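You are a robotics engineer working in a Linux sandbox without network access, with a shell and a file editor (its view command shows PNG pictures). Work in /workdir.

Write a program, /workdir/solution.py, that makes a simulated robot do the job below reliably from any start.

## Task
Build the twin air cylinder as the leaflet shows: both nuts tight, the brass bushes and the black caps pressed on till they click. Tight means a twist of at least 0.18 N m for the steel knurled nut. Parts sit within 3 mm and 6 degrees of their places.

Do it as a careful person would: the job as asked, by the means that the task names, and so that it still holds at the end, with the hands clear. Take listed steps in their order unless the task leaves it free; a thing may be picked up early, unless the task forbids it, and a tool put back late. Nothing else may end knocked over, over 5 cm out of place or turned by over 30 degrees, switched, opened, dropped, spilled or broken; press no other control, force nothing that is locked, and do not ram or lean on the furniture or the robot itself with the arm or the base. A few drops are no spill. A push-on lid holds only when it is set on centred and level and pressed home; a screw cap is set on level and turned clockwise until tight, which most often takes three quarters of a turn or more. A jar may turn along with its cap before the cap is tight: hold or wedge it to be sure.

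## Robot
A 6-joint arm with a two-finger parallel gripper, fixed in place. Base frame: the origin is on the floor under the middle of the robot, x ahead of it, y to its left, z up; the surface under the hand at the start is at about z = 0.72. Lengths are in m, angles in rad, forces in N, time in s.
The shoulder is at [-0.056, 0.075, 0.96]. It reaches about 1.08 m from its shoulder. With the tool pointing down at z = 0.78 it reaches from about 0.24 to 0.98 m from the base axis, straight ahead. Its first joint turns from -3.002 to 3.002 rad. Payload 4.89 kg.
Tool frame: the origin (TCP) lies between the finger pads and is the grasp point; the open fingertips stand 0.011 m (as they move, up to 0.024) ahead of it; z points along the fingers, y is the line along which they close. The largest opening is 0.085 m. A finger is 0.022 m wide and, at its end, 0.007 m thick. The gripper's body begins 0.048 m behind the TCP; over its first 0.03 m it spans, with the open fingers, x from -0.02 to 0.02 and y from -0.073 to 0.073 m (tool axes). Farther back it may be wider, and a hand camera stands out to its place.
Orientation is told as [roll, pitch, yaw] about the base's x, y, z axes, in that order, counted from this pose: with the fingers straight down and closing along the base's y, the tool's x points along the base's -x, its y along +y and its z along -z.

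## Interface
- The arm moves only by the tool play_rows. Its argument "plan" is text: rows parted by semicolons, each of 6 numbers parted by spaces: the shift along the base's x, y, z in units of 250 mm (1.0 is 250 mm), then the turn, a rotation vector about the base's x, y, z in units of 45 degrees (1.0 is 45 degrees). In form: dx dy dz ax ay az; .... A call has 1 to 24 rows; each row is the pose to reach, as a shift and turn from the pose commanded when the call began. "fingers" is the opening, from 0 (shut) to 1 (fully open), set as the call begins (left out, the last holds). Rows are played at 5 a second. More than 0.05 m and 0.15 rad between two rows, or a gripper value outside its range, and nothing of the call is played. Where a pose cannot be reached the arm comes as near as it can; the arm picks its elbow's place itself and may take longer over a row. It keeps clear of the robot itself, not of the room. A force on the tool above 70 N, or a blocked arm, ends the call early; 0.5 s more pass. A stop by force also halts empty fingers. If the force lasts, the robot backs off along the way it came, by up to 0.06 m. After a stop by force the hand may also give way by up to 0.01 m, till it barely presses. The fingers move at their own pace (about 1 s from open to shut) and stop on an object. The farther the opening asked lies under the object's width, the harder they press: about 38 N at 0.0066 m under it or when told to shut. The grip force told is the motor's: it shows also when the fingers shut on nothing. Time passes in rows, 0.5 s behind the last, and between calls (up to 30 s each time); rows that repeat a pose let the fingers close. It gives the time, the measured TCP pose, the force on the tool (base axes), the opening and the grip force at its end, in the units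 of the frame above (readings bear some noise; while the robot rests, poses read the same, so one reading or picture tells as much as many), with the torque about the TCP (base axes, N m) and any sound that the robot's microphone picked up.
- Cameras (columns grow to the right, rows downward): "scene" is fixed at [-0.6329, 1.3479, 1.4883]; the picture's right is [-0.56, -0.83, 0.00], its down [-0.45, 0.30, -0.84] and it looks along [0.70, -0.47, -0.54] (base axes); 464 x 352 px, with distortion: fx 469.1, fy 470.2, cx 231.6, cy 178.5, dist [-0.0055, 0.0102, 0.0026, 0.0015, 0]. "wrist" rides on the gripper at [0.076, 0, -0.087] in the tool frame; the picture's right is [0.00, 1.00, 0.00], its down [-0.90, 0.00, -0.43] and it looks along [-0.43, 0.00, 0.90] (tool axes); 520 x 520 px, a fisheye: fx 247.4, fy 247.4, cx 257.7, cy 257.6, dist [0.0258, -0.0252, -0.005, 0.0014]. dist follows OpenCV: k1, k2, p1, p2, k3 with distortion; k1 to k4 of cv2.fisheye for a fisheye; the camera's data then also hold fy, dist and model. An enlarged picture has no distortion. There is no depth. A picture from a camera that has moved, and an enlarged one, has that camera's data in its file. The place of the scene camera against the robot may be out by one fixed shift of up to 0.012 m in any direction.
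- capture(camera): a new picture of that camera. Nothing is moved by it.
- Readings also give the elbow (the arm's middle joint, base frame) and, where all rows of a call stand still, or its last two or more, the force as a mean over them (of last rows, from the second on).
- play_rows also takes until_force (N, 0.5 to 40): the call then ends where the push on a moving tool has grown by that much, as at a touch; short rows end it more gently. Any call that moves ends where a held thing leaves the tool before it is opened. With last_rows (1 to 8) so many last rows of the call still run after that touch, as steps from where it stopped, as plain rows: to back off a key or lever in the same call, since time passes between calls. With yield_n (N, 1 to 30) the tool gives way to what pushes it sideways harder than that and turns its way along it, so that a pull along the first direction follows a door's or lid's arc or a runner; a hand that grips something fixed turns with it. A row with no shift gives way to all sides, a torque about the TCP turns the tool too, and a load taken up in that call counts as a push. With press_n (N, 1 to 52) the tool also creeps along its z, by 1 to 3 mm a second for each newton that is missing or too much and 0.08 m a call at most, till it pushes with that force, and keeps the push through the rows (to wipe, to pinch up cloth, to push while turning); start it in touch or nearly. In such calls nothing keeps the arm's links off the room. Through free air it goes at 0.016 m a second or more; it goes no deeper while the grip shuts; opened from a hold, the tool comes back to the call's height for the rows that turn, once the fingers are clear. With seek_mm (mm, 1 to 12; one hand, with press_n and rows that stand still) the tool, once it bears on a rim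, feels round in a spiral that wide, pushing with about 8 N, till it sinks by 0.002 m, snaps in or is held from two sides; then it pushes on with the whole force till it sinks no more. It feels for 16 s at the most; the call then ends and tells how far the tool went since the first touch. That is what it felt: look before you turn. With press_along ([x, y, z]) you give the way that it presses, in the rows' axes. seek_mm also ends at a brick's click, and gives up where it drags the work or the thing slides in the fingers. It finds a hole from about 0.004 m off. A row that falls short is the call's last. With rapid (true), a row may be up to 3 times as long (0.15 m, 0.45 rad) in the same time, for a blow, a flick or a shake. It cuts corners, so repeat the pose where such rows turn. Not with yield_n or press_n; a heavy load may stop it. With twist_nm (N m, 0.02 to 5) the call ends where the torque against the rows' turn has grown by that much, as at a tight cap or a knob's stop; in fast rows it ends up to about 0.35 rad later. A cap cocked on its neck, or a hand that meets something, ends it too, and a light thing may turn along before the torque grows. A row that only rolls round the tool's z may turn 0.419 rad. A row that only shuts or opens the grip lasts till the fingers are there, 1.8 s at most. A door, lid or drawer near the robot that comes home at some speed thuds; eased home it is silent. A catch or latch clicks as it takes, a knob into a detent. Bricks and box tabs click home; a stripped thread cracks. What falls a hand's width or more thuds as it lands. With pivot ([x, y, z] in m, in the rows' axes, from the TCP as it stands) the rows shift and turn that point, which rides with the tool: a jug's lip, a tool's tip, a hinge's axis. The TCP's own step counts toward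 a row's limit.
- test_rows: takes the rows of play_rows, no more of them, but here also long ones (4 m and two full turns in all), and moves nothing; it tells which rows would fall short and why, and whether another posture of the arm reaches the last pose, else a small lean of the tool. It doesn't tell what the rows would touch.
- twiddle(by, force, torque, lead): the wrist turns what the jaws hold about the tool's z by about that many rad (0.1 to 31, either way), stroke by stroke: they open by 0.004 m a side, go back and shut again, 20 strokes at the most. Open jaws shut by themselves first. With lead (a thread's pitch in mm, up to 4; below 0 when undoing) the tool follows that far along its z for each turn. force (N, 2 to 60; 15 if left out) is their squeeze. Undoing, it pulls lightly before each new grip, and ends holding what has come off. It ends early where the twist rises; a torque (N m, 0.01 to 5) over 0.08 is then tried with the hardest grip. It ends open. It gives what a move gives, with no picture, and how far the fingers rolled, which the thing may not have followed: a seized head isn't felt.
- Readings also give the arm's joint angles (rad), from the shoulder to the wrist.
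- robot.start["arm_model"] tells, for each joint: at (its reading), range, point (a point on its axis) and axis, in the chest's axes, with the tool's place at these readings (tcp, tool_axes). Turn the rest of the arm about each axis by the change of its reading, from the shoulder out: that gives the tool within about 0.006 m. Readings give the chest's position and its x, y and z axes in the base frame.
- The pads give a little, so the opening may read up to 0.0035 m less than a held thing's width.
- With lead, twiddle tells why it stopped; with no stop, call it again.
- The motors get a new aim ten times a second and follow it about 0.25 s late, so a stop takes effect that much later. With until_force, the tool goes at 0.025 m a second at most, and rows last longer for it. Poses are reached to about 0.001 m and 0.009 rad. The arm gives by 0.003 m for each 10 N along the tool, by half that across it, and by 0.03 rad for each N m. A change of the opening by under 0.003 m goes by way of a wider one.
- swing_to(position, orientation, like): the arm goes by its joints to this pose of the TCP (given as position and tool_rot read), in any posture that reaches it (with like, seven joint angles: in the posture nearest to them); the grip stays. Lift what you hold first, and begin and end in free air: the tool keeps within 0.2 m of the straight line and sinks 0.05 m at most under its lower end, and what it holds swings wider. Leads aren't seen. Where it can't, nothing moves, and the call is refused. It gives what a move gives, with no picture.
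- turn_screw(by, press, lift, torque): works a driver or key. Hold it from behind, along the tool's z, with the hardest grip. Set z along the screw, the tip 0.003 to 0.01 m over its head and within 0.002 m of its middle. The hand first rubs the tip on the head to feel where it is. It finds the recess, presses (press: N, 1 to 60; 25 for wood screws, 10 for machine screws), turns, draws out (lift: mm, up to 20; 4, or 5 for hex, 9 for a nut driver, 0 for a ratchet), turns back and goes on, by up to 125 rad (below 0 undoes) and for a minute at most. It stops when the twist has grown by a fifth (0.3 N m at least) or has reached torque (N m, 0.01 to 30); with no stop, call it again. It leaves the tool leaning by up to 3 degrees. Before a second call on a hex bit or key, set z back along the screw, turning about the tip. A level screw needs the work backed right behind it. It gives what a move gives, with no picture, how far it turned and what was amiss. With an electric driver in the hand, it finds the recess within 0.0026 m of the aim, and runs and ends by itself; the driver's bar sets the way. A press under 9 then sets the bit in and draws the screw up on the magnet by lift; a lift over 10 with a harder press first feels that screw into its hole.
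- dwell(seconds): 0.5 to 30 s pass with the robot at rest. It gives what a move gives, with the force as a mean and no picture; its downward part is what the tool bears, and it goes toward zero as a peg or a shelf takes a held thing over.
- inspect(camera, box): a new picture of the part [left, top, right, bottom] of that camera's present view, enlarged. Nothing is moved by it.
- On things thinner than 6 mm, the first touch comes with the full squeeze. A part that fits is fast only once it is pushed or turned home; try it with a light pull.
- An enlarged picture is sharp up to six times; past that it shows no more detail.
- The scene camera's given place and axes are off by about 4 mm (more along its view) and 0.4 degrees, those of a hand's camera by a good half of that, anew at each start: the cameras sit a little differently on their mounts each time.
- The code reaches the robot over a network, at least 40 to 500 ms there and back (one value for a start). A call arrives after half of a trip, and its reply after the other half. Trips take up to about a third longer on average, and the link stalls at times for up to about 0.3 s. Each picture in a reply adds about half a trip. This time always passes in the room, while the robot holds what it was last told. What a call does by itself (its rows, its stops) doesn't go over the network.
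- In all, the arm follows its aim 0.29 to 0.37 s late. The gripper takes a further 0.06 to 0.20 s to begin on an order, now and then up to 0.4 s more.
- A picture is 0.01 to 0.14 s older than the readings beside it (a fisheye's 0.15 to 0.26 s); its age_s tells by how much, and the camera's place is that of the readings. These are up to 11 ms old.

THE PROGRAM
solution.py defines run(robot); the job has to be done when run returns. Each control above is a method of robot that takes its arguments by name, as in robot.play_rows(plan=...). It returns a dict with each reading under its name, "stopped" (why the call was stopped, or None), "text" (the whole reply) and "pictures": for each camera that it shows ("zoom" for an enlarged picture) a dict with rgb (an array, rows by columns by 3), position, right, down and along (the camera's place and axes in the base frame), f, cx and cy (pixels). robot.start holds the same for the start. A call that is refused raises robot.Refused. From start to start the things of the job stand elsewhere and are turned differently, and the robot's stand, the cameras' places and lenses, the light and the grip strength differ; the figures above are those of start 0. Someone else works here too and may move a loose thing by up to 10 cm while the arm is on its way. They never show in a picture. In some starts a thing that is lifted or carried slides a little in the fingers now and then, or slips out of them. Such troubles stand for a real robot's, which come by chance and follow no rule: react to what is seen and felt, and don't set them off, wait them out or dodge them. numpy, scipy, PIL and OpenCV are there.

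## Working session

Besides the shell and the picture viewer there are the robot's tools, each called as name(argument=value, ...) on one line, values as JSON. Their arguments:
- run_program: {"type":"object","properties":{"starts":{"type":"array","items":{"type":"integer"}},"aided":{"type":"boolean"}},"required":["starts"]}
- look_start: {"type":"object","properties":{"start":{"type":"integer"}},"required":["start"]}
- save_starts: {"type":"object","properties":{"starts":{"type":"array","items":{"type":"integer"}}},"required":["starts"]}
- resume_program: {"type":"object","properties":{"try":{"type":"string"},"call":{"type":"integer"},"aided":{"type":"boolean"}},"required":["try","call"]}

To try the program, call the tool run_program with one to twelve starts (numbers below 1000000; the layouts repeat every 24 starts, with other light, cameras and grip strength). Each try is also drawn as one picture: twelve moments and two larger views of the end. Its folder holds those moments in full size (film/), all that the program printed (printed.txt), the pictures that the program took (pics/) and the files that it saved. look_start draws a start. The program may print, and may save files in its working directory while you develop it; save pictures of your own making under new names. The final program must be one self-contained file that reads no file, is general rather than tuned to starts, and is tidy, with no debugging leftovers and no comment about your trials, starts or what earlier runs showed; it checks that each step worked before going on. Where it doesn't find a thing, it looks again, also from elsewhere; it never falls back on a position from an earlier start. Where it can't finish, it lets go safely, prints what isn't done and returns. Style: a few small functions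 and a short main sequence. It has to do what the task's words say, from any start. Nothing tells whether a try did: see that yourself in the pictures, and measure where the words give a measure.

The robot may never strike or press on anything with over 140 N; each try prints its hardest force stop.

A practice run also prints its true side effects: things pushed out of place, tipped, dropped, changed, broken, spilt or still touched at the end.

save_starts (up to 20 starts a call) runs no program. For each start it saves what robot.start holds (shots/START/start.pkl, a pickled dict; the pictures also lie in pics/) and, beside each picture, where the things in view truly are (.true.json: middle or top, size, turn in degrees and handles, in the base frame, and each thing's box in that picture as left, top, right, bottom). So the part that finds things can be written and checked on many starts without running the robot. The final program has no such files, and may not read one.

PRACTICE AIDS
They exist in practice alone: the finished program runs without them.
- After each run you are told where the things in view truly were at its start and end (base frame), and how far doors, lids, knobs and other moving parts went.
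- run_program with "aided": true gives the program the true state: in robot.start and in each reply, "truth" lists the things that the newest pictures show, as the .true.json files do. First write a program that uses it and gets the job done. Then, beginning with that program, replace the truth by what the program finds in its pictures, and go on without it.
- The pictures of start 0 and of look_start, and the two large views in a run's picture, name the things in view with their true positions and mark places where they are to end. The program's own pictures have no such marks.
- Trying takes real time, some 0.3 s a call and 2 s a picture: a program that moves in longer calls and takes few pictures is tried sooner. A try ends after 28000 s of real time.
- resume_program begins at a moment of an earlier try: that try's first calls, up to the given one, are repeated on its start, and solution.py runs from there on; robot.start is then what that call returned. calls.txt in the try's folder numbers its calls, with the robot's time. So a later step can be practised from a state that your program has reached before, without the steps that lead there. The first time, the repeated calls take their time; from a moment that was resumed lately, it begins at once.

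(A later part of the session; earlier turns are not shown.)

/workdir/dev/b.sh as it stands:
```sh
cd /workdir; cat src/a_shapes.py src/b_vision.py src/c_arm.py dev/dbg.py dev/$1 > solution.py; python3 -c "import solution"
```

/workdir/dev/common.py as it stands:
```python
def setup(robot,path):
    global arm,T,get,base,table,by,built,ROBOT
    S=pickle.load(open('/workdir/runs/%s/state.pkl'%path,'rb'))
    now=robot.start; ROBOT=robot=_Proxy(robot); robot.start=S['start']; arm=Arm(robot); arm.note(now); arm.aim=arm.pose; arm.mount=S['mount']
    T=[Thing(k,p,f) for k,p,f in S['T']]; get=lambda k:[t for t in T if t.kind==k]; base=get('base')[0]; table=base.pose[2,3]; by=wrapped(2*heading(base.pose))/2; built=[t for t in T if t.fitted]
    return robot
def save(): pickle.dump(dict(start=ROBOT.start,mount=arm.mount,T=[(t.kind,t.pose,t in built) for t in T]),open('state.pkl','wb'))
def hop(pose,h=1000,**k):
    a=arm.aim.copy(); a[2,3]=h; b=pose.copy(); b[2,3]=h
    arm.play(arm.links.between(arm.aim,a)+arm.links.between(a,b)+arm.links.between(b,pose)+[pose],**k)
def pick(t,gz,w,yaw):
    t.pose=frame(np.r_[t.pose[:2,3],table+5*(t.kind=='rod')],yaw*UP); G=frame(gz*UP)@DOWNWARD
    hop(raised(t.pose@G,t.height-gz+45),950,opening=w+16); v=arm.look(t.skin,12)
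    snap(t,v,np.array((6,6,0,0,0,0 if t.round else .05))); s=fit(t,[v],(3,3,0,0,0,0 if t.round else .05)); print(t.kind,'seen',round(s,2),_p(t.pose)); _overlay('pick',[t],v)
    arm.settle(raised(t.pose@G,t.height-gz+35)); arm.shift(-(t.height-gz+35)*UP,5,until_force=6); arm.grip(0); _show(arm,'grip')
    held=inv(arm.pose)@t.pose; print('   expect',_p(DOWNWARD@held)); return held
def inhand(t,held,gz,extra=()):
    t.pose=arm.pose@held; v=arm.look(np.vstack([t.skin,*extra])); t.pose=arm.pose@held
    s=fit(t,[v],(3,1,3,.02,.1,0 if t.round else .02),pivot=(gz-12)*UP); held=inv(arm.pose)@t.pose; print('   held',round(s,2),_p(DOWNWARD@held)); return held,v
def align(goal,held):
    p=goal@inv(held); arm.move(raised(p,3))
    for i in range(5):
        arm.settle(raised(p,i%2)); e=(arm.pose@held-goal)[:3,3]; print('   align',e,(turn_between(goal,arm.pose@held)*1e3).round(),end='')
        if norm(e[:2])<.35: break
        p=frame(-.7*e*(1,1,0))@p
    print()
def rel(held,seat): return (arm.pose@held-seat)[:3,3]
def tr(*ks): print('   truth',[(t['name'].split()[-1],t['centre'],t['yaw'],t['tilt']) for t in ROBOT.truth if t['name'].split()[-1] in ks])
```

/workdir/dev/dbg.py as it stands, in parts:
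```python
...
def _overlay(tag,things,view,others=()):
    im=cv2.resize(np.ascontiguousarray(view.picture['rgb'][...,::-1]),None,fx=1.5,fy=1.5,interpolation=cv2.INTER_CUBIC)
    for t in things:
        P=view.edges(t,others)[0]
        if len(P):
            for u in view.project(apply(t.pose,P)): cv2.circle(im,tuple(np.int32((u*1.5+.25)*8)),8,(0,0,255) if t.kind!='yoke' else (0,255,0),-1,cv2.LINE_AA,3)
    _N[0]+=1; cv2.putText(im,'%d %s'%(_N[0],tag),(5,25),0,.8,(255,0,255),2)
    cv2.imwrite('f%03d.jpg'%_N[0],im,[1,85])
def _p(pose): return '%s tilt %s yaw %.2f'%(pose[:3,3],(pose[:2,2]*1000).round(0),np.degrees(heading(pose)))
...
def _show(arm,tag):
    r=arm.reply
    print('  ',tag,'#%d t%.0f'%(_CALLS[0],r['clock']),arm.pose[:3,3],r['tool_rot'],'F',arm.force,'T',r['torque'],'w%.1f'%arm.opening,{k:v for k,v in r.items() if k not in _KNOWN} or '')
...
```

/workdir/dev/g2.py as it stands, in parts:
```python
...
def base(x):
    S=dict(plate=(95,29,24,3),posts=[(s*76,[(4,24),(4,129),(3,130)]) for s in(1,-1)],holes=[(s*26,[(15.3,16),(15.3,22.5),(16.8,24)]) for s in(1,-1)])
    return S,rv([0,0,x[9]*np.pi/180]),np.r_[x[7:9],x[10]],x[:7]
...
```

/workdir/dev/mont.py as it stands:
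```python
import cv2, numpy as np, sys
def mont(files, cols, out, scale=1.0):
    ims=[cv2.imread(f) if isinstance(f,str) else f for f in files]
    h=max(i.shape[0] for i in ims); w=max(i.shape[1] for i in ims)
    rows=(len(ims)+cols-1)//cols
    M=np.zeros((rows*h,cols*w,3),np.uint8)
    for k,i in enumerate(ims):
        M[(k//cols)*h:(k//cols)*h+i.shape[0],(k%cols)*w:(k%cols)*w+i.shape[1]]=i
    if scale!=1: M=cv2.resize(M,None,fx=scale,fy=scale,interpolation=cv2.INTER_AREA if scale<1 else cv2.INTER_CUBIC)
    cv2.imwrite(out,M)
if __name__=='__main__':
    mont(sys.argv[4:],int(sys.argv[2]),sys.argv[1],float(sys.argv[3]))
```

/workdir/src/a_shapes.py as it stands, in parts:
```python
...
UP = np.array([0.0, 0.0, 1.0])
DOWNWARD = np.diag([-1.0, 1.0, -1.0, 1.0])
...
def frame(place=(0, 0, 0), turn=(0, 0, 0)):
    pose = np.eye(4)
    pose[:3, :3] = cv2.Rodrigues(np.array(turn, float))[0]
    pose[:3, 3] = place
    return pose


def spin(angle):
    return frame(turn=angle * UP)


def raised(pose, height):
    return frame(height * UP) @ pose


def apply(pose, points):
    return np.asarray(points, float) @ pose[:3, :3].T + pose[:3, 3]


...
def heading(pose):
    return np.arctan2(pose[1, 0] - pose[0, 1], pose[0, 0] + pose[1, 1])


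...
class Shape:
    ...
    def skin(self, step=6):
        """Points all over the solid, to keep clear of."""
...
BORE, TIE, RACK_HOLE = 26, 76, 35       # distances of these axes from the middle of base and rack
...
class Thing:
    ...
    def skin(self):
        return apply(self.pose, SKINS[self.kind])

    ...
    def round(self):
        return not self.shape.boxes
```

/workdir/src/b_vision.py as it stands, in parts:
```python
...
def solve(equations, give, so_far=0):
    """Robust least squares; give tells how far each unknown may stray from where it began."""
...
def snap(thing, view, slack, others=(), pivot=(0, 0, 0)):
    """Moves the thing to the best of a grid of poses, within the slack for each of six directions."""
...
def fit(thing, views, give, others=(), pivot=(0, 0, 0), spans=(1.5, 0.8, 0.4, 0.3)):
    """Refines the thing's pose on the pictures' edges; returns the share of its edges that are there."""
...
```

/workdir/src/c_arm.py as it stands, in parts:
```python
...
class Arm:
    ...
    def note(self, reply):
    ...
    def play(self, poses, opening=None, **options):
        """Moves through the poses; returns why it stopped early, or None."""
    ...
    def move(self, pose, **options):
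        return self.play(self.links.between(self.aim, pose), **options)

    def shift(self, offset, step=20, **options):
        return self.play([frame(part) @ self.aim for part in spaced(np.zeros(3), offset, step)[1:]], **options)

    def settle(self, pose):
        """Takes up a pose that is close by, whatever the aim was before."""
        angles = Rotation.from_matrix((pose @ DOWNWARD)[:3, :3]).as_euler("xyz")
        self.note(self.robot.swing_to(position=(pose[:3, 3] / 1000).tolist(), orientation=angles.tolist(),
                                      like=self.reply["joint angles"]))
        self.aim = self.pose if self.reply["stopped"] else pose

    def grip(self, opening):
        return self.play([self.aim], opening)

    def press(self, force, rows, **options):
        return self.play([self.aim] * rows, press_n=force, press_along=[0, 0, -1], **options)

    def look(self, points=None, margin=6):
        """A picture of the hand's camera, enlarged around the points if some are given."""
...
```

View /workdir/start0/pics/000_scene.png

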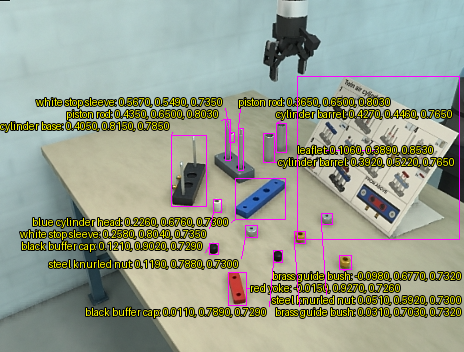

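View /workdir/runs/010_start6/film.png

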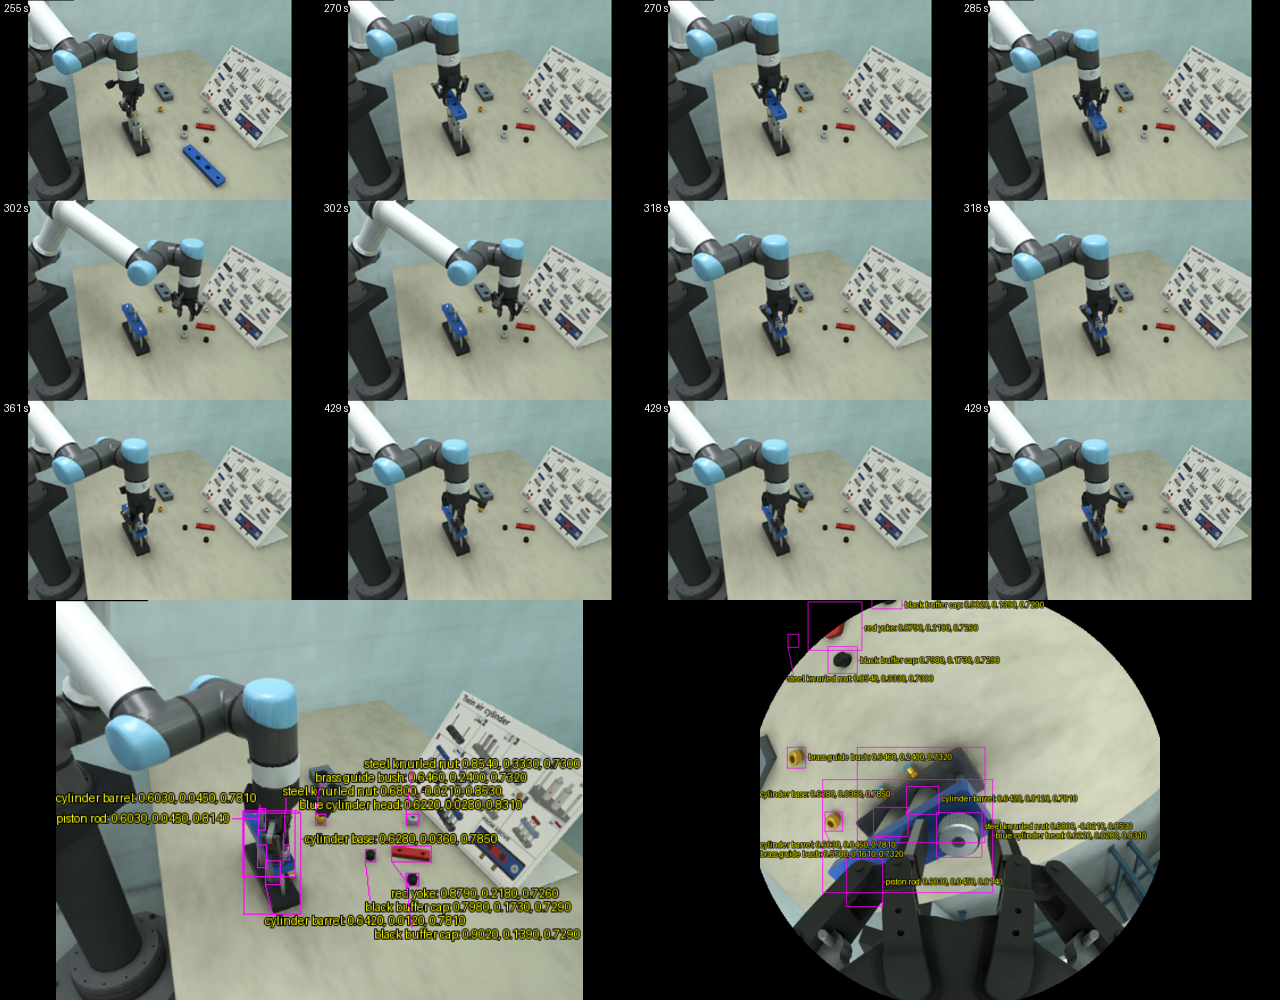

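```bash
cd /workdir && cat > dev/e4.py <<'EOF'
def run(robot):
    robot=setup(robot,'010_start6'); _CALLS[0]=218
    t=get('nut')[0]; seat=frame(apply(base.pose,(-TIE,0,121)),by*UP)
    for k in range(2):
        r=arm.note(robot.twiddle(by=31,force=20,torque=.3,lead=1.25)); print(r['text'][:200],r['text'][-300:],r['stopped']); _show(arm,'tw'); arm.aim=arm.pose; t.pose=seat
        v=arm.look(t.skin,20); snap(t,v,np.array([1,1,8,0,0,0])); print(fit(t,[v],(1,1,5,.02,.02,0)),_p(inv(seat)@t.pose)); _overlay('nut',[t],v); tr('nut','base')
        if r['stopped'] or r['fingers rolled']<15: break
    # own torque test
    arm.settle(frame(np.r_[t.pose[:2,3],seat[2,3]+29],.5*UP)@DOWNWARD); arm.grip(0); _show(arm,'regrip')
    for k in range(4):
        a=arm.aim; s=arm.play([a@spin(.02*j) for j in range(1,4)]+[a@spin(.06)]*2,twist_nm=.5); _show(arm,'turn'); print(s)
    arm.grip(36); arm.shift(70*UP); built.append(t); arm.look(); tr('nut','base')
    for i,t in enumerate(get('nut')):
        if i==0: continue
        held=pick(t,29,28,1.4); seat=frame(apply(base.pose,((2*i-1)*TIE,0,121)),2.0*UP)
        hop(raised(seat,8+38)@inv(held),960); held,v=inhand(t,held,31,[apply(seat,[(0,0,0),(15,0,0)])]); b=Thing('base',base.pose); print(fit(b,[v],(1,1,0,0,0,0),built[1:]+[t]),_p(inv(base.pose)@b.pose)); _overlay('held',[t,b],v,built[1:]+[t])
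        seat[:2,3]=apply(b.pose,(TIE,0,0))[:2]
        align(raised(seat,11),held)
        for k in range(2): arm.press(5,4); _show(arm,'press'); print('   rel',rel(held,seat))
        a=arm.pose.copy(); arm.settle(a); print(arm.reply["joints allow a turn about the tool's z of"])
        for k in range(10):
            n=12; st=.4
            s=arm.play([raised(a@spin(st*j),-1.25*st*j/6.283) for j in range(1,n+1)],twist_nm=.1); _show(arm,'turn'); print(s)
            if s: break
            arm.grip(33); a=raised(a,-1.25*st*n/6.283)
            arm.play([a@spin(st*j) for j in range(n-1,-1,-1)],rapid=True); _show(arm,'back'); arm.grip(24); _show(arm,'shut')
        for k in range(4):
            a=arm.aim; s=arm.play([a@spin(.02*j) for j in range(1,4)]+[a@spin(.06)]*2,twist_nm=.5); _show(arm,'turn'); print(s)
            if abs(arm.reply['torque'][2])>.3: break
        arm.grip(36); arm.shift(70*UP); t.pose=seat; built.append(t); arm.play([arm.aim])
        v=arm.look(t.skin,20); snap(t,v,np.array([1,1,8,0,0,0])); print(fit(t,[v],(1,1,5,.02,.02,0)),_p(inv(seat)@t.pose)); _overlay('nut',[t],v); tr('nut','base')
    save(); print('saved at',_CALLS[0])
EOF
sed -i 's#dev/dbg.py dev/\$1#dev/dbg.py dev/common.py dev/$1#' dev/b.sh; cat dev/b.sh; sh dev/b.sh e4.py
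```

```text
cd /workdir; cat src/a_shapes.py src/b_vision.py src/c_arm.py dev/dbg.py dev/common.py dev/$1 > solution.py; python3 -c "import solution"
```

resume_program(try="010_start6", call=218, aided=true)

```text
start 6: the program crashed; ended at 615 s after 29 calls; force stops 0; side effects: twin nut is still touched; picture: runs/011_start6/film.png
truly, at the start (base frame, m): cylinder base middle [0.628, 0.036, 0.785], turned 139.0 degrees; blue cylinder head middle [0.92, 0.009, 0.73], turned -33.0 degrees; red yoke middle [0.879, 0.218, 0.726], turned 12.0 degrees; cylinder barrel middle [0.385, 0.509, 0.765], turned 103.0 degrees; piston rod middle [0.576, 0.414, 0.803], turned -45.0 degrees; white stop sleeve middle [0.439, 0.449, 0.735], turned -130.0 degrees; cylinder barrel middle [0.743, 0.101, 0.765], turned -117.0 degrees; piston rod middle [0.626, 0.364, 0.803], turned -45.0 degrees; white stop sleeve middle [0.491, 0.096, 0.735], turned 88.0 degrees; steel knurled nut middle [0.81, 0.12, 0.73], turned 129.0 degrees; brass guide bush middle [0.646, 0.24, 0.732], turned 149.0 degrees; black buffer cap middle [0.798, 0.173, 0.729], turned -155.0 degrees; steel knurled nut middle [0.854, 0.333, 0.73], turned 117.0 degrees; brass guide bush middle [0.55, 0.161, 0.732], turned 20.0 degrees; black buffer cap middle [0.902, 0.139, 0.729], turned 94.0 degrees
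truly, at the end (base frame, m): cylinder base middle [0.627, 0.037, 0.785], turned 139.0 degrees; blue cylinder head middle [0.621, 0.03, 0.835], turned -41.0 degrees; red yoke middle [0.879, 0.218, 0.726], turned 12.0 degrees; cylinder barrel middle [0.641, 0.013, 0.781], turned 35.0 degrees; piston rod middle [0.641, 0.013, 0.814], turned -116.0 degrees; cylinder barrel middle [0.601, 0.047, 0.781], turned -111.0 degrees; piston rod middle [0.602, 0.046, 0.814], turned -131.0 degrees; steel knurled nut middle [0.679, -0.019, 0.849], turned 28.0 degrees; brass guide bush middle [0.646, 0.24, 0.732], turned 149.0 degrees; black buffer cap middle [0.798, 0.173, 0.729], turned -155.0 degrees; steel knurled nut middle [0.565, 0.078, 0.863], turned 151.0 degrees; brass guide bush middle [0.55, 0.161, 0.732], turned 20.0 degrees; black buffer cap middle [0.902, 0.139, 0.729], turned 94.0 degrees
[0.0, 1.0, 0.0], [0.0, 0.0, 1.0]]
fingers rolled: 8.186
strokes: 5 None
   tw #221 t576 [679.  -18.6 873.7] [0.0, 0.007, -1.635] F [-0.06 -0.08 -0.01] T [0.01, 0.0, -0.02] w85.2 {'fingers rolled': 8.186, 'strokes': 5}
0.9281437125748503 [-1.79  0.3  -2.64] tilt [-7.  3.] yaw -0.00
   truth [('base', [0.627, 0.037, 0.785], 139.0, 0), ('nut', [0.679, -0.019, 0.849], 33.0, 0), ('nut', [0.854, 0.333, 0.73], 117.0, 0)]
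   regrip #224 t581 [678.8 -19.4 870.1] [0.002, 0.002, 0.503] F [-0.29  0.69  0.13] T [0.04, 0.04, 0.03] w28.0 
   turn #225 t583 [678.8 -19.4 870. ] [0.002, 0.002, 0.443] F [-0.19  0.38  0.09] T [-0.03, -0.02, 0.06] w28.0 
None
   turn #226 t585 [678.7 -19.5 870. ] [0.003, 0.002, 0.388] F [-1.6   1.82  0.47] T [-0.03, 0.0, 0.21] w27.8 
None
   turn #227 t587 [678.3 -19.7 869.7] [0.002, 0.0, 0.323] F [-1.3   2.58  0.59] T [0.14, 0.05, 0.1] w27.8 
None
   turn #228 t588 [678.8 -19.6 869.8] [0.003, 0.003, 0.264] F [-2.03 -1.   -0.24] T [0.04, 0.02, 0.07] w27.1 
None
   truth [('base', [0.627, 0.037, 0.785], 139.0, 0), ('nut', [0.679, -0.019, 0.849], 28.0, 0), ('nut', [0.854, 0.333, 0.73], 117.0, 0)]
nut seen 0.87 [853.94 332.43 719.89] tilt [0. 0.] yaw 80.21
   grip #236 t600 [854.  331.5 749. ] [0.0, 0.002, 1.4] F [-0.21  0.23 -0.05] T [-0.03, 0.03, -0.04] w27.8 
   expect [  0.96   0.22 -29.11] tilt [-2. -0.] yaw 0.00
   held 0.84 [  1.27   0.09 -28.91] tilt [-8. -2.] yaw -0.00
0.3835616438356164 [ 0.65 -0.12  0.  ] tilt [0. 0.] yaw 0.00
   align [-0.61  0.13  0.78] [-3.  1. -2.]   align [ 0.89 -0.27  0.58] [-3.  1. -2.]   align [-0.54  0.3   0.68] [-4. -2. -2.]   align [-0.59  0.28  0.68] [-4.  0. -2.]   align [ 1.04 -0.45  0.78] [-2. -1. -2.]
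   press #245 t613 [565.4  76.7 881.5] [0.0, 0.01, 1.998] F [-0.53  0.16  3.94] T [0.02, 0.08, 0.02] w27.8 
   rel [ 0.99 -0.47 11.68]
   press #246 t614 [565.5  76.7 881.4] [-0.002, 0.01, 1.998] F [-0.69 -0.21  4.31] T [0.01, 0.07, 0.01] w27.8 
   rel [ 1.14 -0.45 11.58]
Traceback (most recent call last):
  File "solution.py", line 594, in run
    a=arm.pose.copy(); arm.settle(a); print(arm.reply["joints allow a turn about the tool's z of"])
                                            ~~~~~~~~~^^^^^^^^^^^^^^^^^^^^^^^^^^^^^^^^^^^^^^^^^^^^^
KeyError: "joints allow a turn about the tool's z of"
```

```bash
cd /workdir && head -60 runs/011_start6/printed.txt | cut -c1-300; python3 dev/mont.py /tmp/m.png 2 0.8 runs/011_start6/f00[1-4].jpg
```

```text
clock: 492.5
position: [0.6795, -0.0207, 0.8699]
tool_rot: [-0.003, 0.004, -2.866]
wrist_force: [-0.3, 0.3, 0.8]
mean force: [-0.05, 0.2, 0.15]
torque: [0.02, 0.04, 0.01]
grip_width: 0.0413
gripper_fo 
torque: [0.02, 0.04, 0.01]
grip_width: 0.0413
gripper_force: 0.0
joint angles: [-0.253, 0.456, 0.0, 1.74, 2.197, 1.566, 2.613]
elbow: [0.2441, -0.0396, 1.3412]
chest position: [0.0001, -0.0001, 0.9599]
chest axes: [[1.0, 0.0, 0.0], [0.0, 1.0, 0.0], [0.0, 0.0, 1.0]]
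fingers rolled: 15.708
strokes: 6 None
   tw #219 t492 [679.5 -20.7 869.9] [-0.003, 0.004, -2.866] F [-0.05  0.2   0.15] T [0.02, 0.04, 0.01] w41.3 {'fingers rolled': 15.708, 'strokes': 6}
0.8502994011976048 [-0.31  0.17 -0.77] tilt [-1.  7.] yaw 0.00
   truth [('base', [0.628, 0.036, 0.785], 139.0, 0), ('nut', [0.68, -0.021, 0.85], -178.0, 0), ('nut', [0.854, 0.333, 0.73], 117.0, 0)]
clock: 575.7
position: [0.679, -0.0186, 0.8737]
tool_rot: [0.0, 0.007, -1.635]
wrist_force: [-0.4, -0.8, 0.1]
mean force: [-0.06, -0.08, -0.01]
torque: [0.01, 0.0, -0.02]
grip_width: 0.0852
gripper_fo ]
torque: [0.01, 0.0, -0.02]
grip_width: 0.0852
gripper_force: 0.0
joint angles: [-0.251, 0.45, 0.0, 1.738, 2.185, 1.564, 1.386]
elbow: [0.2428, -0.0392, 1.3451]
chest position: [0.0001, -0.0001, 0.9599]
chest axes: [[1.0, 0.0, 0.0], [0.0, 1.0, 0.0], [0.0, 0.0, 1.0]]
fingers rolled: 8.186
strokes: 5 None
   tw #221 t576 [679.  -18.6 873.7] [0.0, 0.007, -1.635] F [-0.06 -0.08 -0.01] T [0.01, 0.0, -0.02] w85.2 {'fingers rolled': 8.186, 'strokes': 5}
0.9281437125748503 [-1.79  0.3  -2.64] tilt [-7.  3.] yaw -0.00
   truth [('base', [0.627, 0.037, 0.785], 139.0, 0), ('nut', [0.679, -0.019, 0.849], 33.0, 0), ('nut', [0.854, 0.333, 0.73], 117.0, 0)]
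   regrip #224 t581 [678.8 -19.4 870.1] [0.002, 0.002, 0.503] F [-0.29  0.69  0.13] T [0.04, 0.04, 0.03] w28.0 
   turn #225 t583 [678.8 -19.4 870. ] [0.002, 0.002, 0.443] F [-0.19  0.38  0.09] T [-0.03, -0.02, 0.06] w28.0 
None
   turn #226 t585 [678.7 -19.5 870. ] [0.003, 0.002, 0.388] F [-1.6   1.82  0.47] T [-0.03, 0.0, 0.21] w27.8 
None
   turn #227 t587 [678.3 -19.7 869.7] [0.002, 0.0, 0.323] F [-1.3   2.58  0.59] T [0.14, 0.05, 0.1] w27.8 
None
   turn #228 t588 [678.8 -19.6 869.8] [0.003, 0.003, 0.264] F [-2.03 -1.   -0.24] T [0.04, 0.02, 0.07] w27.1 
None
   truth [('base', [0.627, 0.037, 0.785], 139.0, 0), ('nut', [0.679, -0.019, 0.849], 28.0, 0), ('nut', [0.854, 0.333, 0.73], 117.0, 0)]
nut seen 0.87 [853.94 332.43 719.89] tilt [0. 0.] yaw 80.21
   grip #236 t600 [854.  331.5 749. ] [0.0, 0.002, 1.4] F [-0.21  0.23 -0.05] T [-0.03, 0.03, -0.04] w27.8 
   expect [  0.96   0.22 -29.11] tilt [-2. -0.] yaw 0.00
   held 0.84 [  1.27   0.09 -28.91] tilt [-8. -2.] yaw -0.00
0.3835616438356164 [ 0.65 -0.12  0.  ] tilt [0. 0.] yaw 0.00
   align [-0.61  0.13  0.78] [-3.  1. -2.]   align [ 0.89 -0.27  0.58] [-3.  1. -2.]   align [-0.54  0.3   0.68] [-4. -2. -2.]   align [-0.59  0.28  0.68] [-4.  0. -2.]   align [ 1.04 -0.45  0.78] [-2. -1. -2.]
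   press #245 t613 [565.4  76.7 881.5] [0.0, 0.01, 1.998] F [-0.53  0.16  3.94] T [0.02, 0.08, 0.02] w27.8 
   rel [ 0.99 -0.47 11.68]
   press #246 t614 [565.5  76.7 881.4] [-0.002, 0.01, 1.998] F [-0.69 -0.21  4.31] T [0.01, 0.07, 0.01] w27.8 
   rel [ 1.14 -0.45 11.58]
```

View /tmp/m.png

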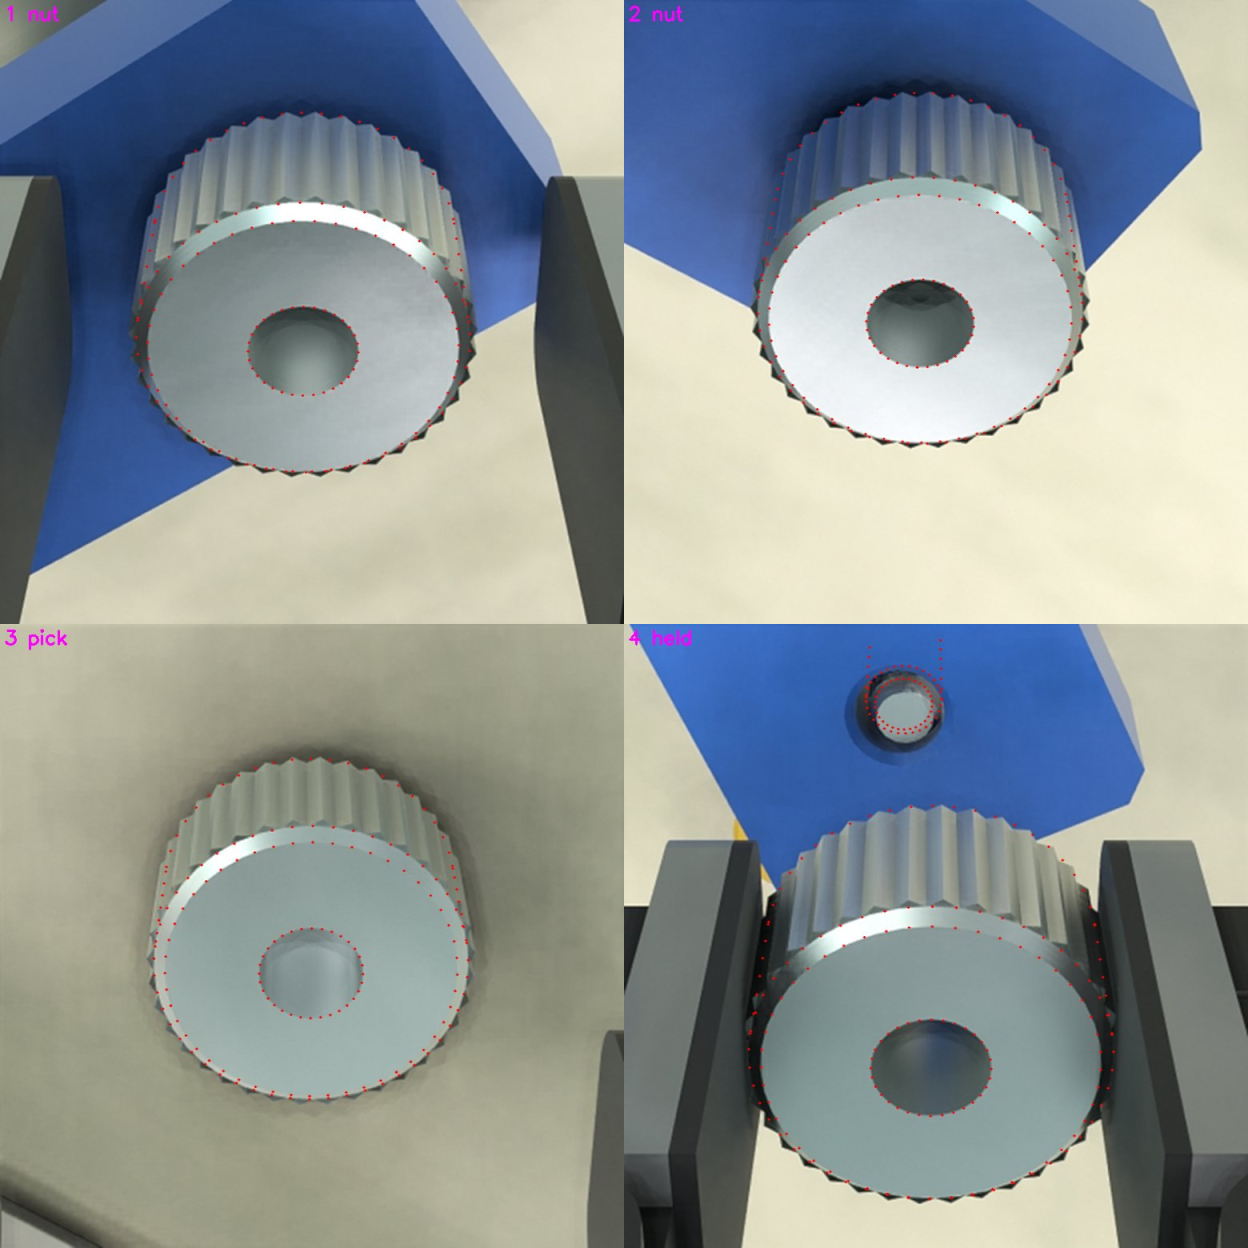

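View /workdir/runs/011_start6/film.png

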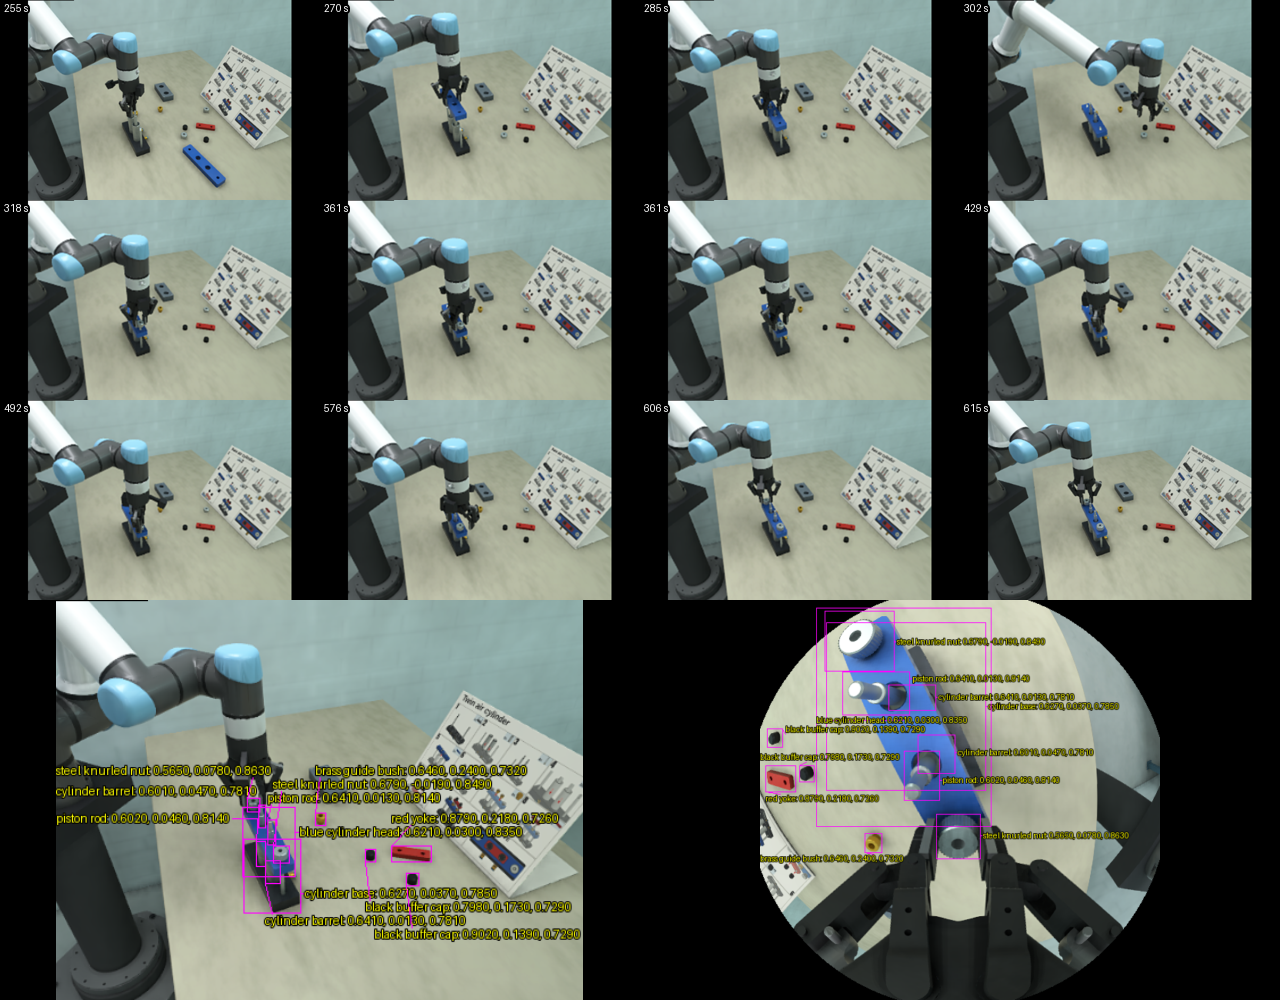

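```bash
cd /workdir && cat > dev/e4.py <<'EOF'
def nutlook(t,seat):
    arm.play([arm.aim]); t.pose=seat
    v=arm.look(t.skin,20); snap(t,v,np.array([0,0,8,0,0,0])); print('nut',round(fit(t,[v],(.3,.3,5,0,0,0)),2),_p(inv(seat)@t.pose)); _overlay('nut',[t],v); tr('nut','base','head')
    return (t.pose-seat)[2,3]
def stroke(seat,gap,turn,twist=.1,st=.4):
    a=frame(seat[:3,3]+(gap+32)*UP)@DOWNWARD; a=a@spin(-2.7-arm.links.solve(a)[2])
    back=-2.7-arm.links.solve(arm.aim)[2]; n=int(abs(back)/.4)+1
    arm.play([a@spin(-back*j/n) for j in range(n-1,-1,-1)],rapid=True); _show(arm,'back'); arm.grip(24); 
    n=int(turn/st)+1
    s=arm.play([raised(a@spin(turn*j/n),-1.25*turn*j/n/6.283) for j in range(1,n+1)],twist_nm=twist); _show(arm,'turn'); print(s,arm.reply['joint angles'][-1])
    arm.grip(33); return s
def run(robot):
    robot=setup(robot,'010_start6'); _CALLS[0]=218
    t=get('nut')[0]; seat=frame(apply(base.pose,(-TIE,0,121)),by*UP)
    arm.settle(frame(seat[:3,3]+34.4*UP,heading(arm.pose@DOWNWARD)*UP)@DOWNWARD); arm.grip(33)
    for k in range(2):
        gap=nutlook(t,seat); stroke(seat,gap,min(5.3,(gap-.2)*5.03))
    nutlook(t,seat); arm.shift(70*UP); built.append(t)
    for i,t in enumerate(get('nut')):
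        if i==0: continue
        held=pick(t,32,28,1.4); seat=frame(apply(base.pose,((2*i-1)*TIE,0,121)),2.0*UP)
        hop(raised(seat,8+38)@inv(held),960); held,v=inhand(t,held,31,[apply(seat,[(0,0,0),(15,0,0)])])
        p=raised(seat,11)@inv(held); arm.move(raised(p,3)); arm.settle(p); print(rel(held,seat))
        for k in range(1): arm.press(5,4); _show(arm,'press'); print('   rel',rel(held,seat))
        a=arm.aim; arm.play([a@spin(.4*j) for j in range(1,9)],press_n=5,twist_nm=.1); _show(arm,'turn'); print('   rel',rel(held,seat))
        arm.grip(33); arm.settle(frame(seat[:3,3]+39*UP,heading(arm.pose@DOWNWARD)*UP)@DOWNWARD)
        for k in range(10):
            gap=nutlook(t,seat)
            if stroke(seat,gap,5.3): break
        nutlook(t,seat); built.append(t)
    save(); print('saved at',_CALLS[0])
EOF
sh dev/b.sh e4.py
```

```text
(no output)
```

resume_program(try="010_start6", call=218, aided=true)

```text
start 6: the program ran to its end; ended at 558 s after 75 calls; force stops 0; side effects: none; picture: runs/012_start6/film.png
truly, at the start (base frame, m): cylinder base middle [0.628, 0.036, 0.785], turned 139.0 degrees; blue cylinder head middle [0.92, 0.009, 0.73], turned -33.0 degrees; red yoke middle [0.879, 0.218, 0.726], turned 12.0 degrees; cylinder barrel middle [0.385, 0.509, 0.765], turned 103.0 degrees; piston rod middle [0.576, 0.414, 0.803], turned -45.0 degrees; white stop sleeve middle [0.439, 0.449, 0.735], turned -130.0 degrees; cylinder barrel middle [0.743, 0.101, 0.765], turned -117.0 degrees; piston rod middle [0.626, 0.364, 0.803], turned -45.0 degrees; white stop sleeve middle [0.491, 0.096, 0.735], turned 88.0 degrees; steel knurled nut middle [0.81, 0.12, 0.73], turned 129.0 degrees; brass guide bush middle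 [0.646, 0.24, 0.732], turned 149.0 degrees; black buffer cap middle [0.798, 0.173, 0.729], turned -155.0 degrees; steel knurled nut middle [0.854, 0.333, 0.73], turned 117.0 degrees; brass guide bush middle [0.55, 0.161, 0.732], turned 20.0 degrees; black buffer cap middle [0.902, 0.139, 0.729], turned 94.0 degrees
truly, at the end (base frame, m): cylinder base middle [0.628, 0.035, 0.785], turned 140.0 degrees; blue cylinder head middle [0.622, 0.028, 0.831], turned -40.0 degrees; red yoke middle [0.879, 0.218, 0.726], turned 12.0 degrees; cylinder barrel middle [0.642, 0.011, 0.781], turned 35.0 degrees; piston rod middle [0.642, 0.011, 0.814], turned -131.0 degrees; cylinder barrel middle [0.603, 0.045, 0.781], turned -111.0 degrees; piston rod middle [0.603, 0.045, 0.814], turned -131.0 degrees; steel knurled nut middle [0.68, -0.021, 0.851], turned 121.0 degrees; brass guide bush middle [0.646, 0.24, 0.732], turned 149.0 degrees; black buffer cap middle [0.798, 0.173, 0.729], turned -155.0 degrees; steel knurled nut middle [0.564, 0.078, 0.851], turned 95.0 degrees; brass guide bush middle [0.55, 0.161, 0.732], turned 20.0 degrees; black buffer cap middle [0.902, 0.139, 0.729], turned 94.0 degrees
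856], 81.0, 0)]
   back #264 t508 [563.9  78.6 877.2] [0.001, -0.002, 2.585] F [ 0.2  0.8 -0.4] T [-0.03, 0.02, 0.01] w33.3 
   turn #266 t513 [563.6  77.6 876.4] [-0.002, -0.004, -2.719] F [-2.   3.4  0.1] T [-0.01, 0.0, 0.05] w27.4 
None 2.606
nut 0.83 [ 0.42 -0.06  3.86] tilt [0. 0.] yaw -0.00
   truth [('base', [0.628, 0.035, 0.785], 140.0, 0), ('head', [0.622, 0.028, 0.831], -40.0, 0), ('nut', [0.68, -0.021, 0.851], 121.0, 0), ('nut', [0.564, 0.078, 0.855], 137.0, 0)]
   back #270 t519 [564.   77.5 876.8] [0.0, 0.0, 2.588] F [0.7 0.4 0. ] T [-0.02, 0.01, 0.04] w33.4 
   turn #272 t524 [564.3  78.1 875.6] [0.0, 0.005, -2.721] F [3.4 0.6 0.2] T [0.02, 0.01, 0.03] w27.6 
None 2.608
nut 0.9 [ 0.43 -0.1   2.62] tilt [0. 0.] yaw -0.00
   truth [('base', [0.628, 0.035, 0.785], 140.0, 0), ('head', [0.622, 0.028, 0.831], -40.0, 0), ('nut', [0.68, -0.021, 0.851], 121.0, 0), ('nut', [0.564, 0.078, 0.854], -167.0, 0)]
   back #276 t530 [564.3  77.2 875.6] [0.003, 0.0, 2.588] F [ 0.  -0.3 -0.3] T [-0.01, -0.04, 0.05] w33.4 
   turn #278 t535 [564.7  78.1 874.6] [0.0, 0.0, -2.712] F [-0.2 -0.5 -0.4] T [0.02, -0.05, 0.01] w27.3 
None 2.601
nut 0.82 [ 0.39 -0.3   1.54] tilt [0. 0.] yaw -0.00
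   truth [('base', [0.628, 0.035, 0.785], 140.0, 0), ('head', [0.622, 0.028, 0.831], -40.0, 0), ('nut', [0.68, -0.021, 0.851], 121.0, 0), ('nut', [0.564, 0.078, 0.853], -111.0, 0)]
   back #282 t541 [565.2  77.1 874. ] [0.004, -0.003, 2.59] F [ 0.2 -0.1 -0.3] T [0.0, 0.0, 0.02] w32.9 
   turn #284 t546 [564.5  78.  873.1] [0.0, 0.0, -2.711] F [-0.2  2.   0.8] T [0.09, 0.05, 0.03] w27.2 
None 2.599
nut 0.85 [ 0.35 -0.28  0.73] tilt [0. 0.] yaw -0.00
   truth [('base', [0.628, 0.035, 0.785], 140.0, 0), ('head', [0.622, 0.028, 0.831], -40.0, 0), ('nut', [0.68, -0.021, 0.851], 121.0, 0), ('nut', [0.564, 0.078, 0.852], -50.0, 0)]
   back #288 t552 [564.8  77.9 874.3] [0.002, 0.0, 2.59] F [-0.2 -0.1 -0.3] T [0.02, 0.02, -0.02] w32.7 
   turn #290 t556 [564.4  77.9 872.8] [0.0, 0.002, -1.211] F [ 0.4 -1.2 -0.5] T [-0.04, -0.08, -0.09] w27.2 {'stopped in row 12': 'the torque grew by the amount asked; the commanded pose is now the measured one'}
stopped in row 12: the torque grew by the amount asked; the commanded pose is now the measured one 1.098
nut 0.86 [ 0.48 -0.09 -0.44] tilt [0. 0.] yaw -0.00
   truth [('base', [0.628, 0.035, 0.785], 140.0, 0), ('head', [0.622, 0.028, 0.831], -40.0, 0), ('nut', [0.68, -0.021, 0.851], 121.0, 0), ('nut', [0.564, 0.078, 0.851], 95.0, 0)]
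saved at 293
```

```bash
cd /workdir; cat runs/012_start6/printed.txt | grep -v back | cut -c1-200 | head -45
```

```text
nut 0.84 [-0.3   0.39  2.66] tilt [0. 0.] yaw 0.00
   truth [('base', [0.628, 0.036, 0.785], 139.0, 0), ('head', [0.622, 0.028, 0.831], -41.0, 0), ('nut', [0.68, -0.021, 0.853], 8.0, 0), ('nut', [0.854, 0.333, 0.73], 117.0, 0)]
   turn #225 t440 [679.7 -20.7 874.9] [-0.003, -0.002, -2.853] F [-1.2  2.7  3.2] T [0.02, 0.02, 0.02] w27.4 
None 2.602
nut 0.79 [-0.35  0.23  1.53] tilt [0. 0.] yaw 0.00
   truth [('base', [0.628, 0.036, 0.785], 139.0, 0), ('head', [0.622, 0.028, 0.831], -41.0, 0), ('nut', [0.68, -0.021, 0.852], 63.0, 0), ('nut', [0.854, 0.333, 0.73], 117.0, 0)]
   turn #231 t452 [680.4 -20.6 873.1] [-0.002, 0.0, -2.855] F [-1.1 -1.1 -0.2] T [0.02, 0.0, 0.02] w27.2 
None 2.602
nut 0.87 [-0.23  0.2   0.49] tilt [0. 0.] yaw 0.00
   truth [('base', [0.628, 0.036, 0.785], 139.0, 0), ('head', [0.622, 0.028, 0.831], -41.0, 0), ('nut', [0.68, -0.021, 0.851], 121.0, 0), ('nut', [0.854, 0.333, 0.73], 117.0, 0)]
nut seen 0.86 [854.17 332.83 719.89] tilt [0. 0.] yaw 80.21
   grip #241 t470 [854.2 332.8 752.6] [0.0, 0.004, 1.398] F [-0.1  -0.01  0.33] T [-0.01, 0.02, -0.03] w27.6 
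   expect [  0.15   0.03 -32.71] tilt [-4.  0.] yaw 0.11
   held 0.84 [  0.13  -0.04 -32.78] tilt [-13.   1.] yaw 0.11
[-0.1   0.12 10.63]
   press #246 t478 [564.4  78.1 881.1] [0.002, 0.009, 1.998] F [-0.57  0.9   2.31] T [0.03, 0.04, 0.02] w27.6 
   rel [0.1  0.42 7.43]
   turn #247 t481 [564.5  78.2 880.3] [-0.005, -0.007, -1.203] F [-1.1  0.3  3.1] T [0.01, 0.0, 0.01] w27.6 
   rel [0.1  0.27 6.63]
nut 0.85 [ 0.51 -0.23  6.89] tilt [0. 0.] yaw -0.00
   truth [('base', [0.628, 0.036, 0.785], 140.0, 0), ('head', [0.622, 0.028, 0.831], -40.0, 0), ('nut', [0.68, -0.021, 0.851], 121.0, 0), ('nut', [0.564, 0.078, 0.858], -31.0, 0)]
   turn #254 t492 [564.2  77.7 879.3] [-0.002, 0.003, -2.714] F [-0.4  0.7  3.9] T [-0.01, 0.0, 0.01] w27.8 
None 2.601
nut 0.86 [ 0.34 -0.16  5.82] tilt [0. 0.] yaw -0.00
   truth [('base', [0.628, 0.035, 0.785], 140.0, 0), ('head', [0.622, 0.028, 0.831], -40.0, 0), ('nut', [0.68, -0.021, 0.851], 121.0, 0), ('nut', [0.564, 0.078, 0.857], 25.0, 0)]
   turn #260 t503 [564.4  77.7 877.9] [0.0, 0.002, -2.714] F [-1.9  3.6  0.2] T [-0.01, 0.01, 0.02] w27.8 
None 2.602
nut 0.84 [ 0.38 -0.07  4.97] tilt [0. 0.] yaw -0.00
   truth [('base', [0.628, 0.035, 0.785], 140.0, 0), ('head', [0.622, 0.028, 0.831], -40.0, 0), ('nut', [0.68, -0.021, 0.851], 121.0, 0), ('nut', [0.564, 0.078, 0.856], 81.0, 0)]
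   turn #266 t513 [563.6  77.6 876.4] [-0.002, -0.004, -2.719] F [-2.   3.4  0.1] T [-0.01, 0.0, 0.05] w27.4 
None 2.606
nut 0.83 [ 0.42 -0.06  3.86] tilt [0. 0.] yaw -0.00
   truth [('base', [0.628, 0.035, 0.785], 140.0, 0), ('head', [0.622, 0.028, 0.831], -40.0, 0), ('nut', [0.68, -0.021, 0.851], 121.0, 0), ('nut', [0.564, 0.078, 0.855], 137.0, 0)]
   turn #272 t524 [564.3  78.1 875.6] [0.0, 0.005, -2.721] F [3.4 0.6 0.2] T [0.02, 0.01, 0.03] w27.6 
None 2.608
nut 0.9 [ 0.43 -0.1   2.62] tilt [0. 0.] yaw -0.00
   truth [('base', [0.628, 0.035, 0.785], 140.0, 0), ('head', [0.622, 0.028, 0.831], -40.0, 0), ('nut', [0.68, -0.021, 0.851], 121.0, 0), ('nut', [0.564, 0.078, 0.854], -167.0, 0)]
   turn #278 t535 [564.7  78.1 874.6] [0.0, 0.0, -2.712] F [-0.2 -0.5 -0.4] T [0.02, -0.05, 0.01] w27.3 
None 2.601
nut 0.82 [ 0.39 -0.3   1.54] tilt [0. 0.] yaw -0.00
   truth [('base', [0.628, 0.035, 0.785], 140.0, 0), ('head', [0.622, 0.028, 0.831], -40.0, 0), ('nut', [0.68, -0.021, 0.851], 121.0, 0), ('nut', [0.564, 0.078, 0.853], -111.0, 0)]
   turn #284 t546 [564.5  78.  873.1] [0.0, 0.0, -2.711] F [-0.2  2.   0.8] T [0.09, 0.05, 0.03] w27.2 
None 2.599
nut 0.85 [ 0.35 -0.28  0.73] tilt [0. 0.] yaw -0.00
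   truth [('base', [0.628, 0.035, 0.785], 140.0, 0), ('head', [0.622, 0.028, 0.831], -40.0, 0), ('nut', [0.68, -0.021, 0.851], 121.0, 0), ('nut', [0.564, 0.078, 0.852], -50.0, 0)]
```

```bash
cd /workdir && sed -n '1,/^def run/p' dev/e4.py | head -n -1 > dev/e5.py && cat >> dev/e5.py <<'EOF'
def run(robot):
    robot=setup(robot,'012_start6'); _CALLS[0]=293
    for i in (1,0,1):
        t=get('nut')[i]; seat=frame(apply(base.pose,((2*i-1)*TIE,0,121)),1.5*UP)
        hop(raised(seat,32)@DOWNWARD,930,opening=34); arm.settle(arm.aim); arm.grip(0)
        for k in range(3):
            a=arm.aim; s=arm.play([a@spin(.05*j*(3 if i==0 and k==0 else 1)) for j in range(1,21)],twist_nm=(.15,.3,.3)[k]); _show(arm,'turn')
        arm.grip(33); nutlook(t,seat)
    for kind,gz,w,seatz in (('bush',36.5,25,109),('yoke',25.5,26,150),('cap',28,22,162)):
      for i,t in enumerate(get(kind)):
        held=pick(t,gz,w,heading(t.pose) if kind=='yoke' else 1.4 if kind=='cap' else 0); seat=frame(apply(base.pose,((2*i-1)*BORE*(kind!='yoke'),0,seatz)),(by+(.5 if kind=='bush' else 0))*UP)
        hop(raised(seat,172-seatz+35)@inv(held),960); hosts=get('rod') if kind=='yoke' else [get('rod')[i]]
        held,v=inhand(t,held,gz,[h.skin[h.skin[:,2]>h.skin[:,2].max()-25] for h in hosts]); tips=[]
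        for host in hosts:
            snap(host,v,np.array([0,0,0,.02,.02,0]),built+[t]); s=fit(host,[v],(.3,.3,0,.02,.02,0),built+[t]); tips.append(apply(host.pose,host.height*UP)); print('   host',s,apply(inv(base.pose),tips[-1]))
        seat[:2,3]=np.mean(tips,0)[:2]; _overlay('held',[t]+hosts,v,built+[t])
        p=raised(seat,172-seatz+3)@inv(held); arm.move(raised(p,3)); arm.settle(p); print(rel(held,seat))
        for k in range(3 if kind=='bush' else 1): arm.press(6,12); _show(arm,'press'); print('   rel',rel(held,seat))
        if kind!='yoke':
          for f in (12,20,28,36,44):
            arm.press(f,4); _show(arm,'press'); print('   rel',rel(held,seat))
        arm.grip(w+8); _show(arm,'open'); arm.shift((200-seatz)*UP); t.pose=seat; built.append(t); arm.play([arm.aim])
        v=arm.look(t.skin,12); snap(t,v,np.array([0,0,8,0,0,0]),built); print(kind,round(fit(t,[v],(.3,.3,5,0,0,0),built),2),_p(inv(seat)@t.pose)); _overlay('done',built,v,built); tr(kind)
    save(); print('saved at',_CALLS[0])
EOF
sh dev/b.sh e5.py
```

```text
(no output)
```

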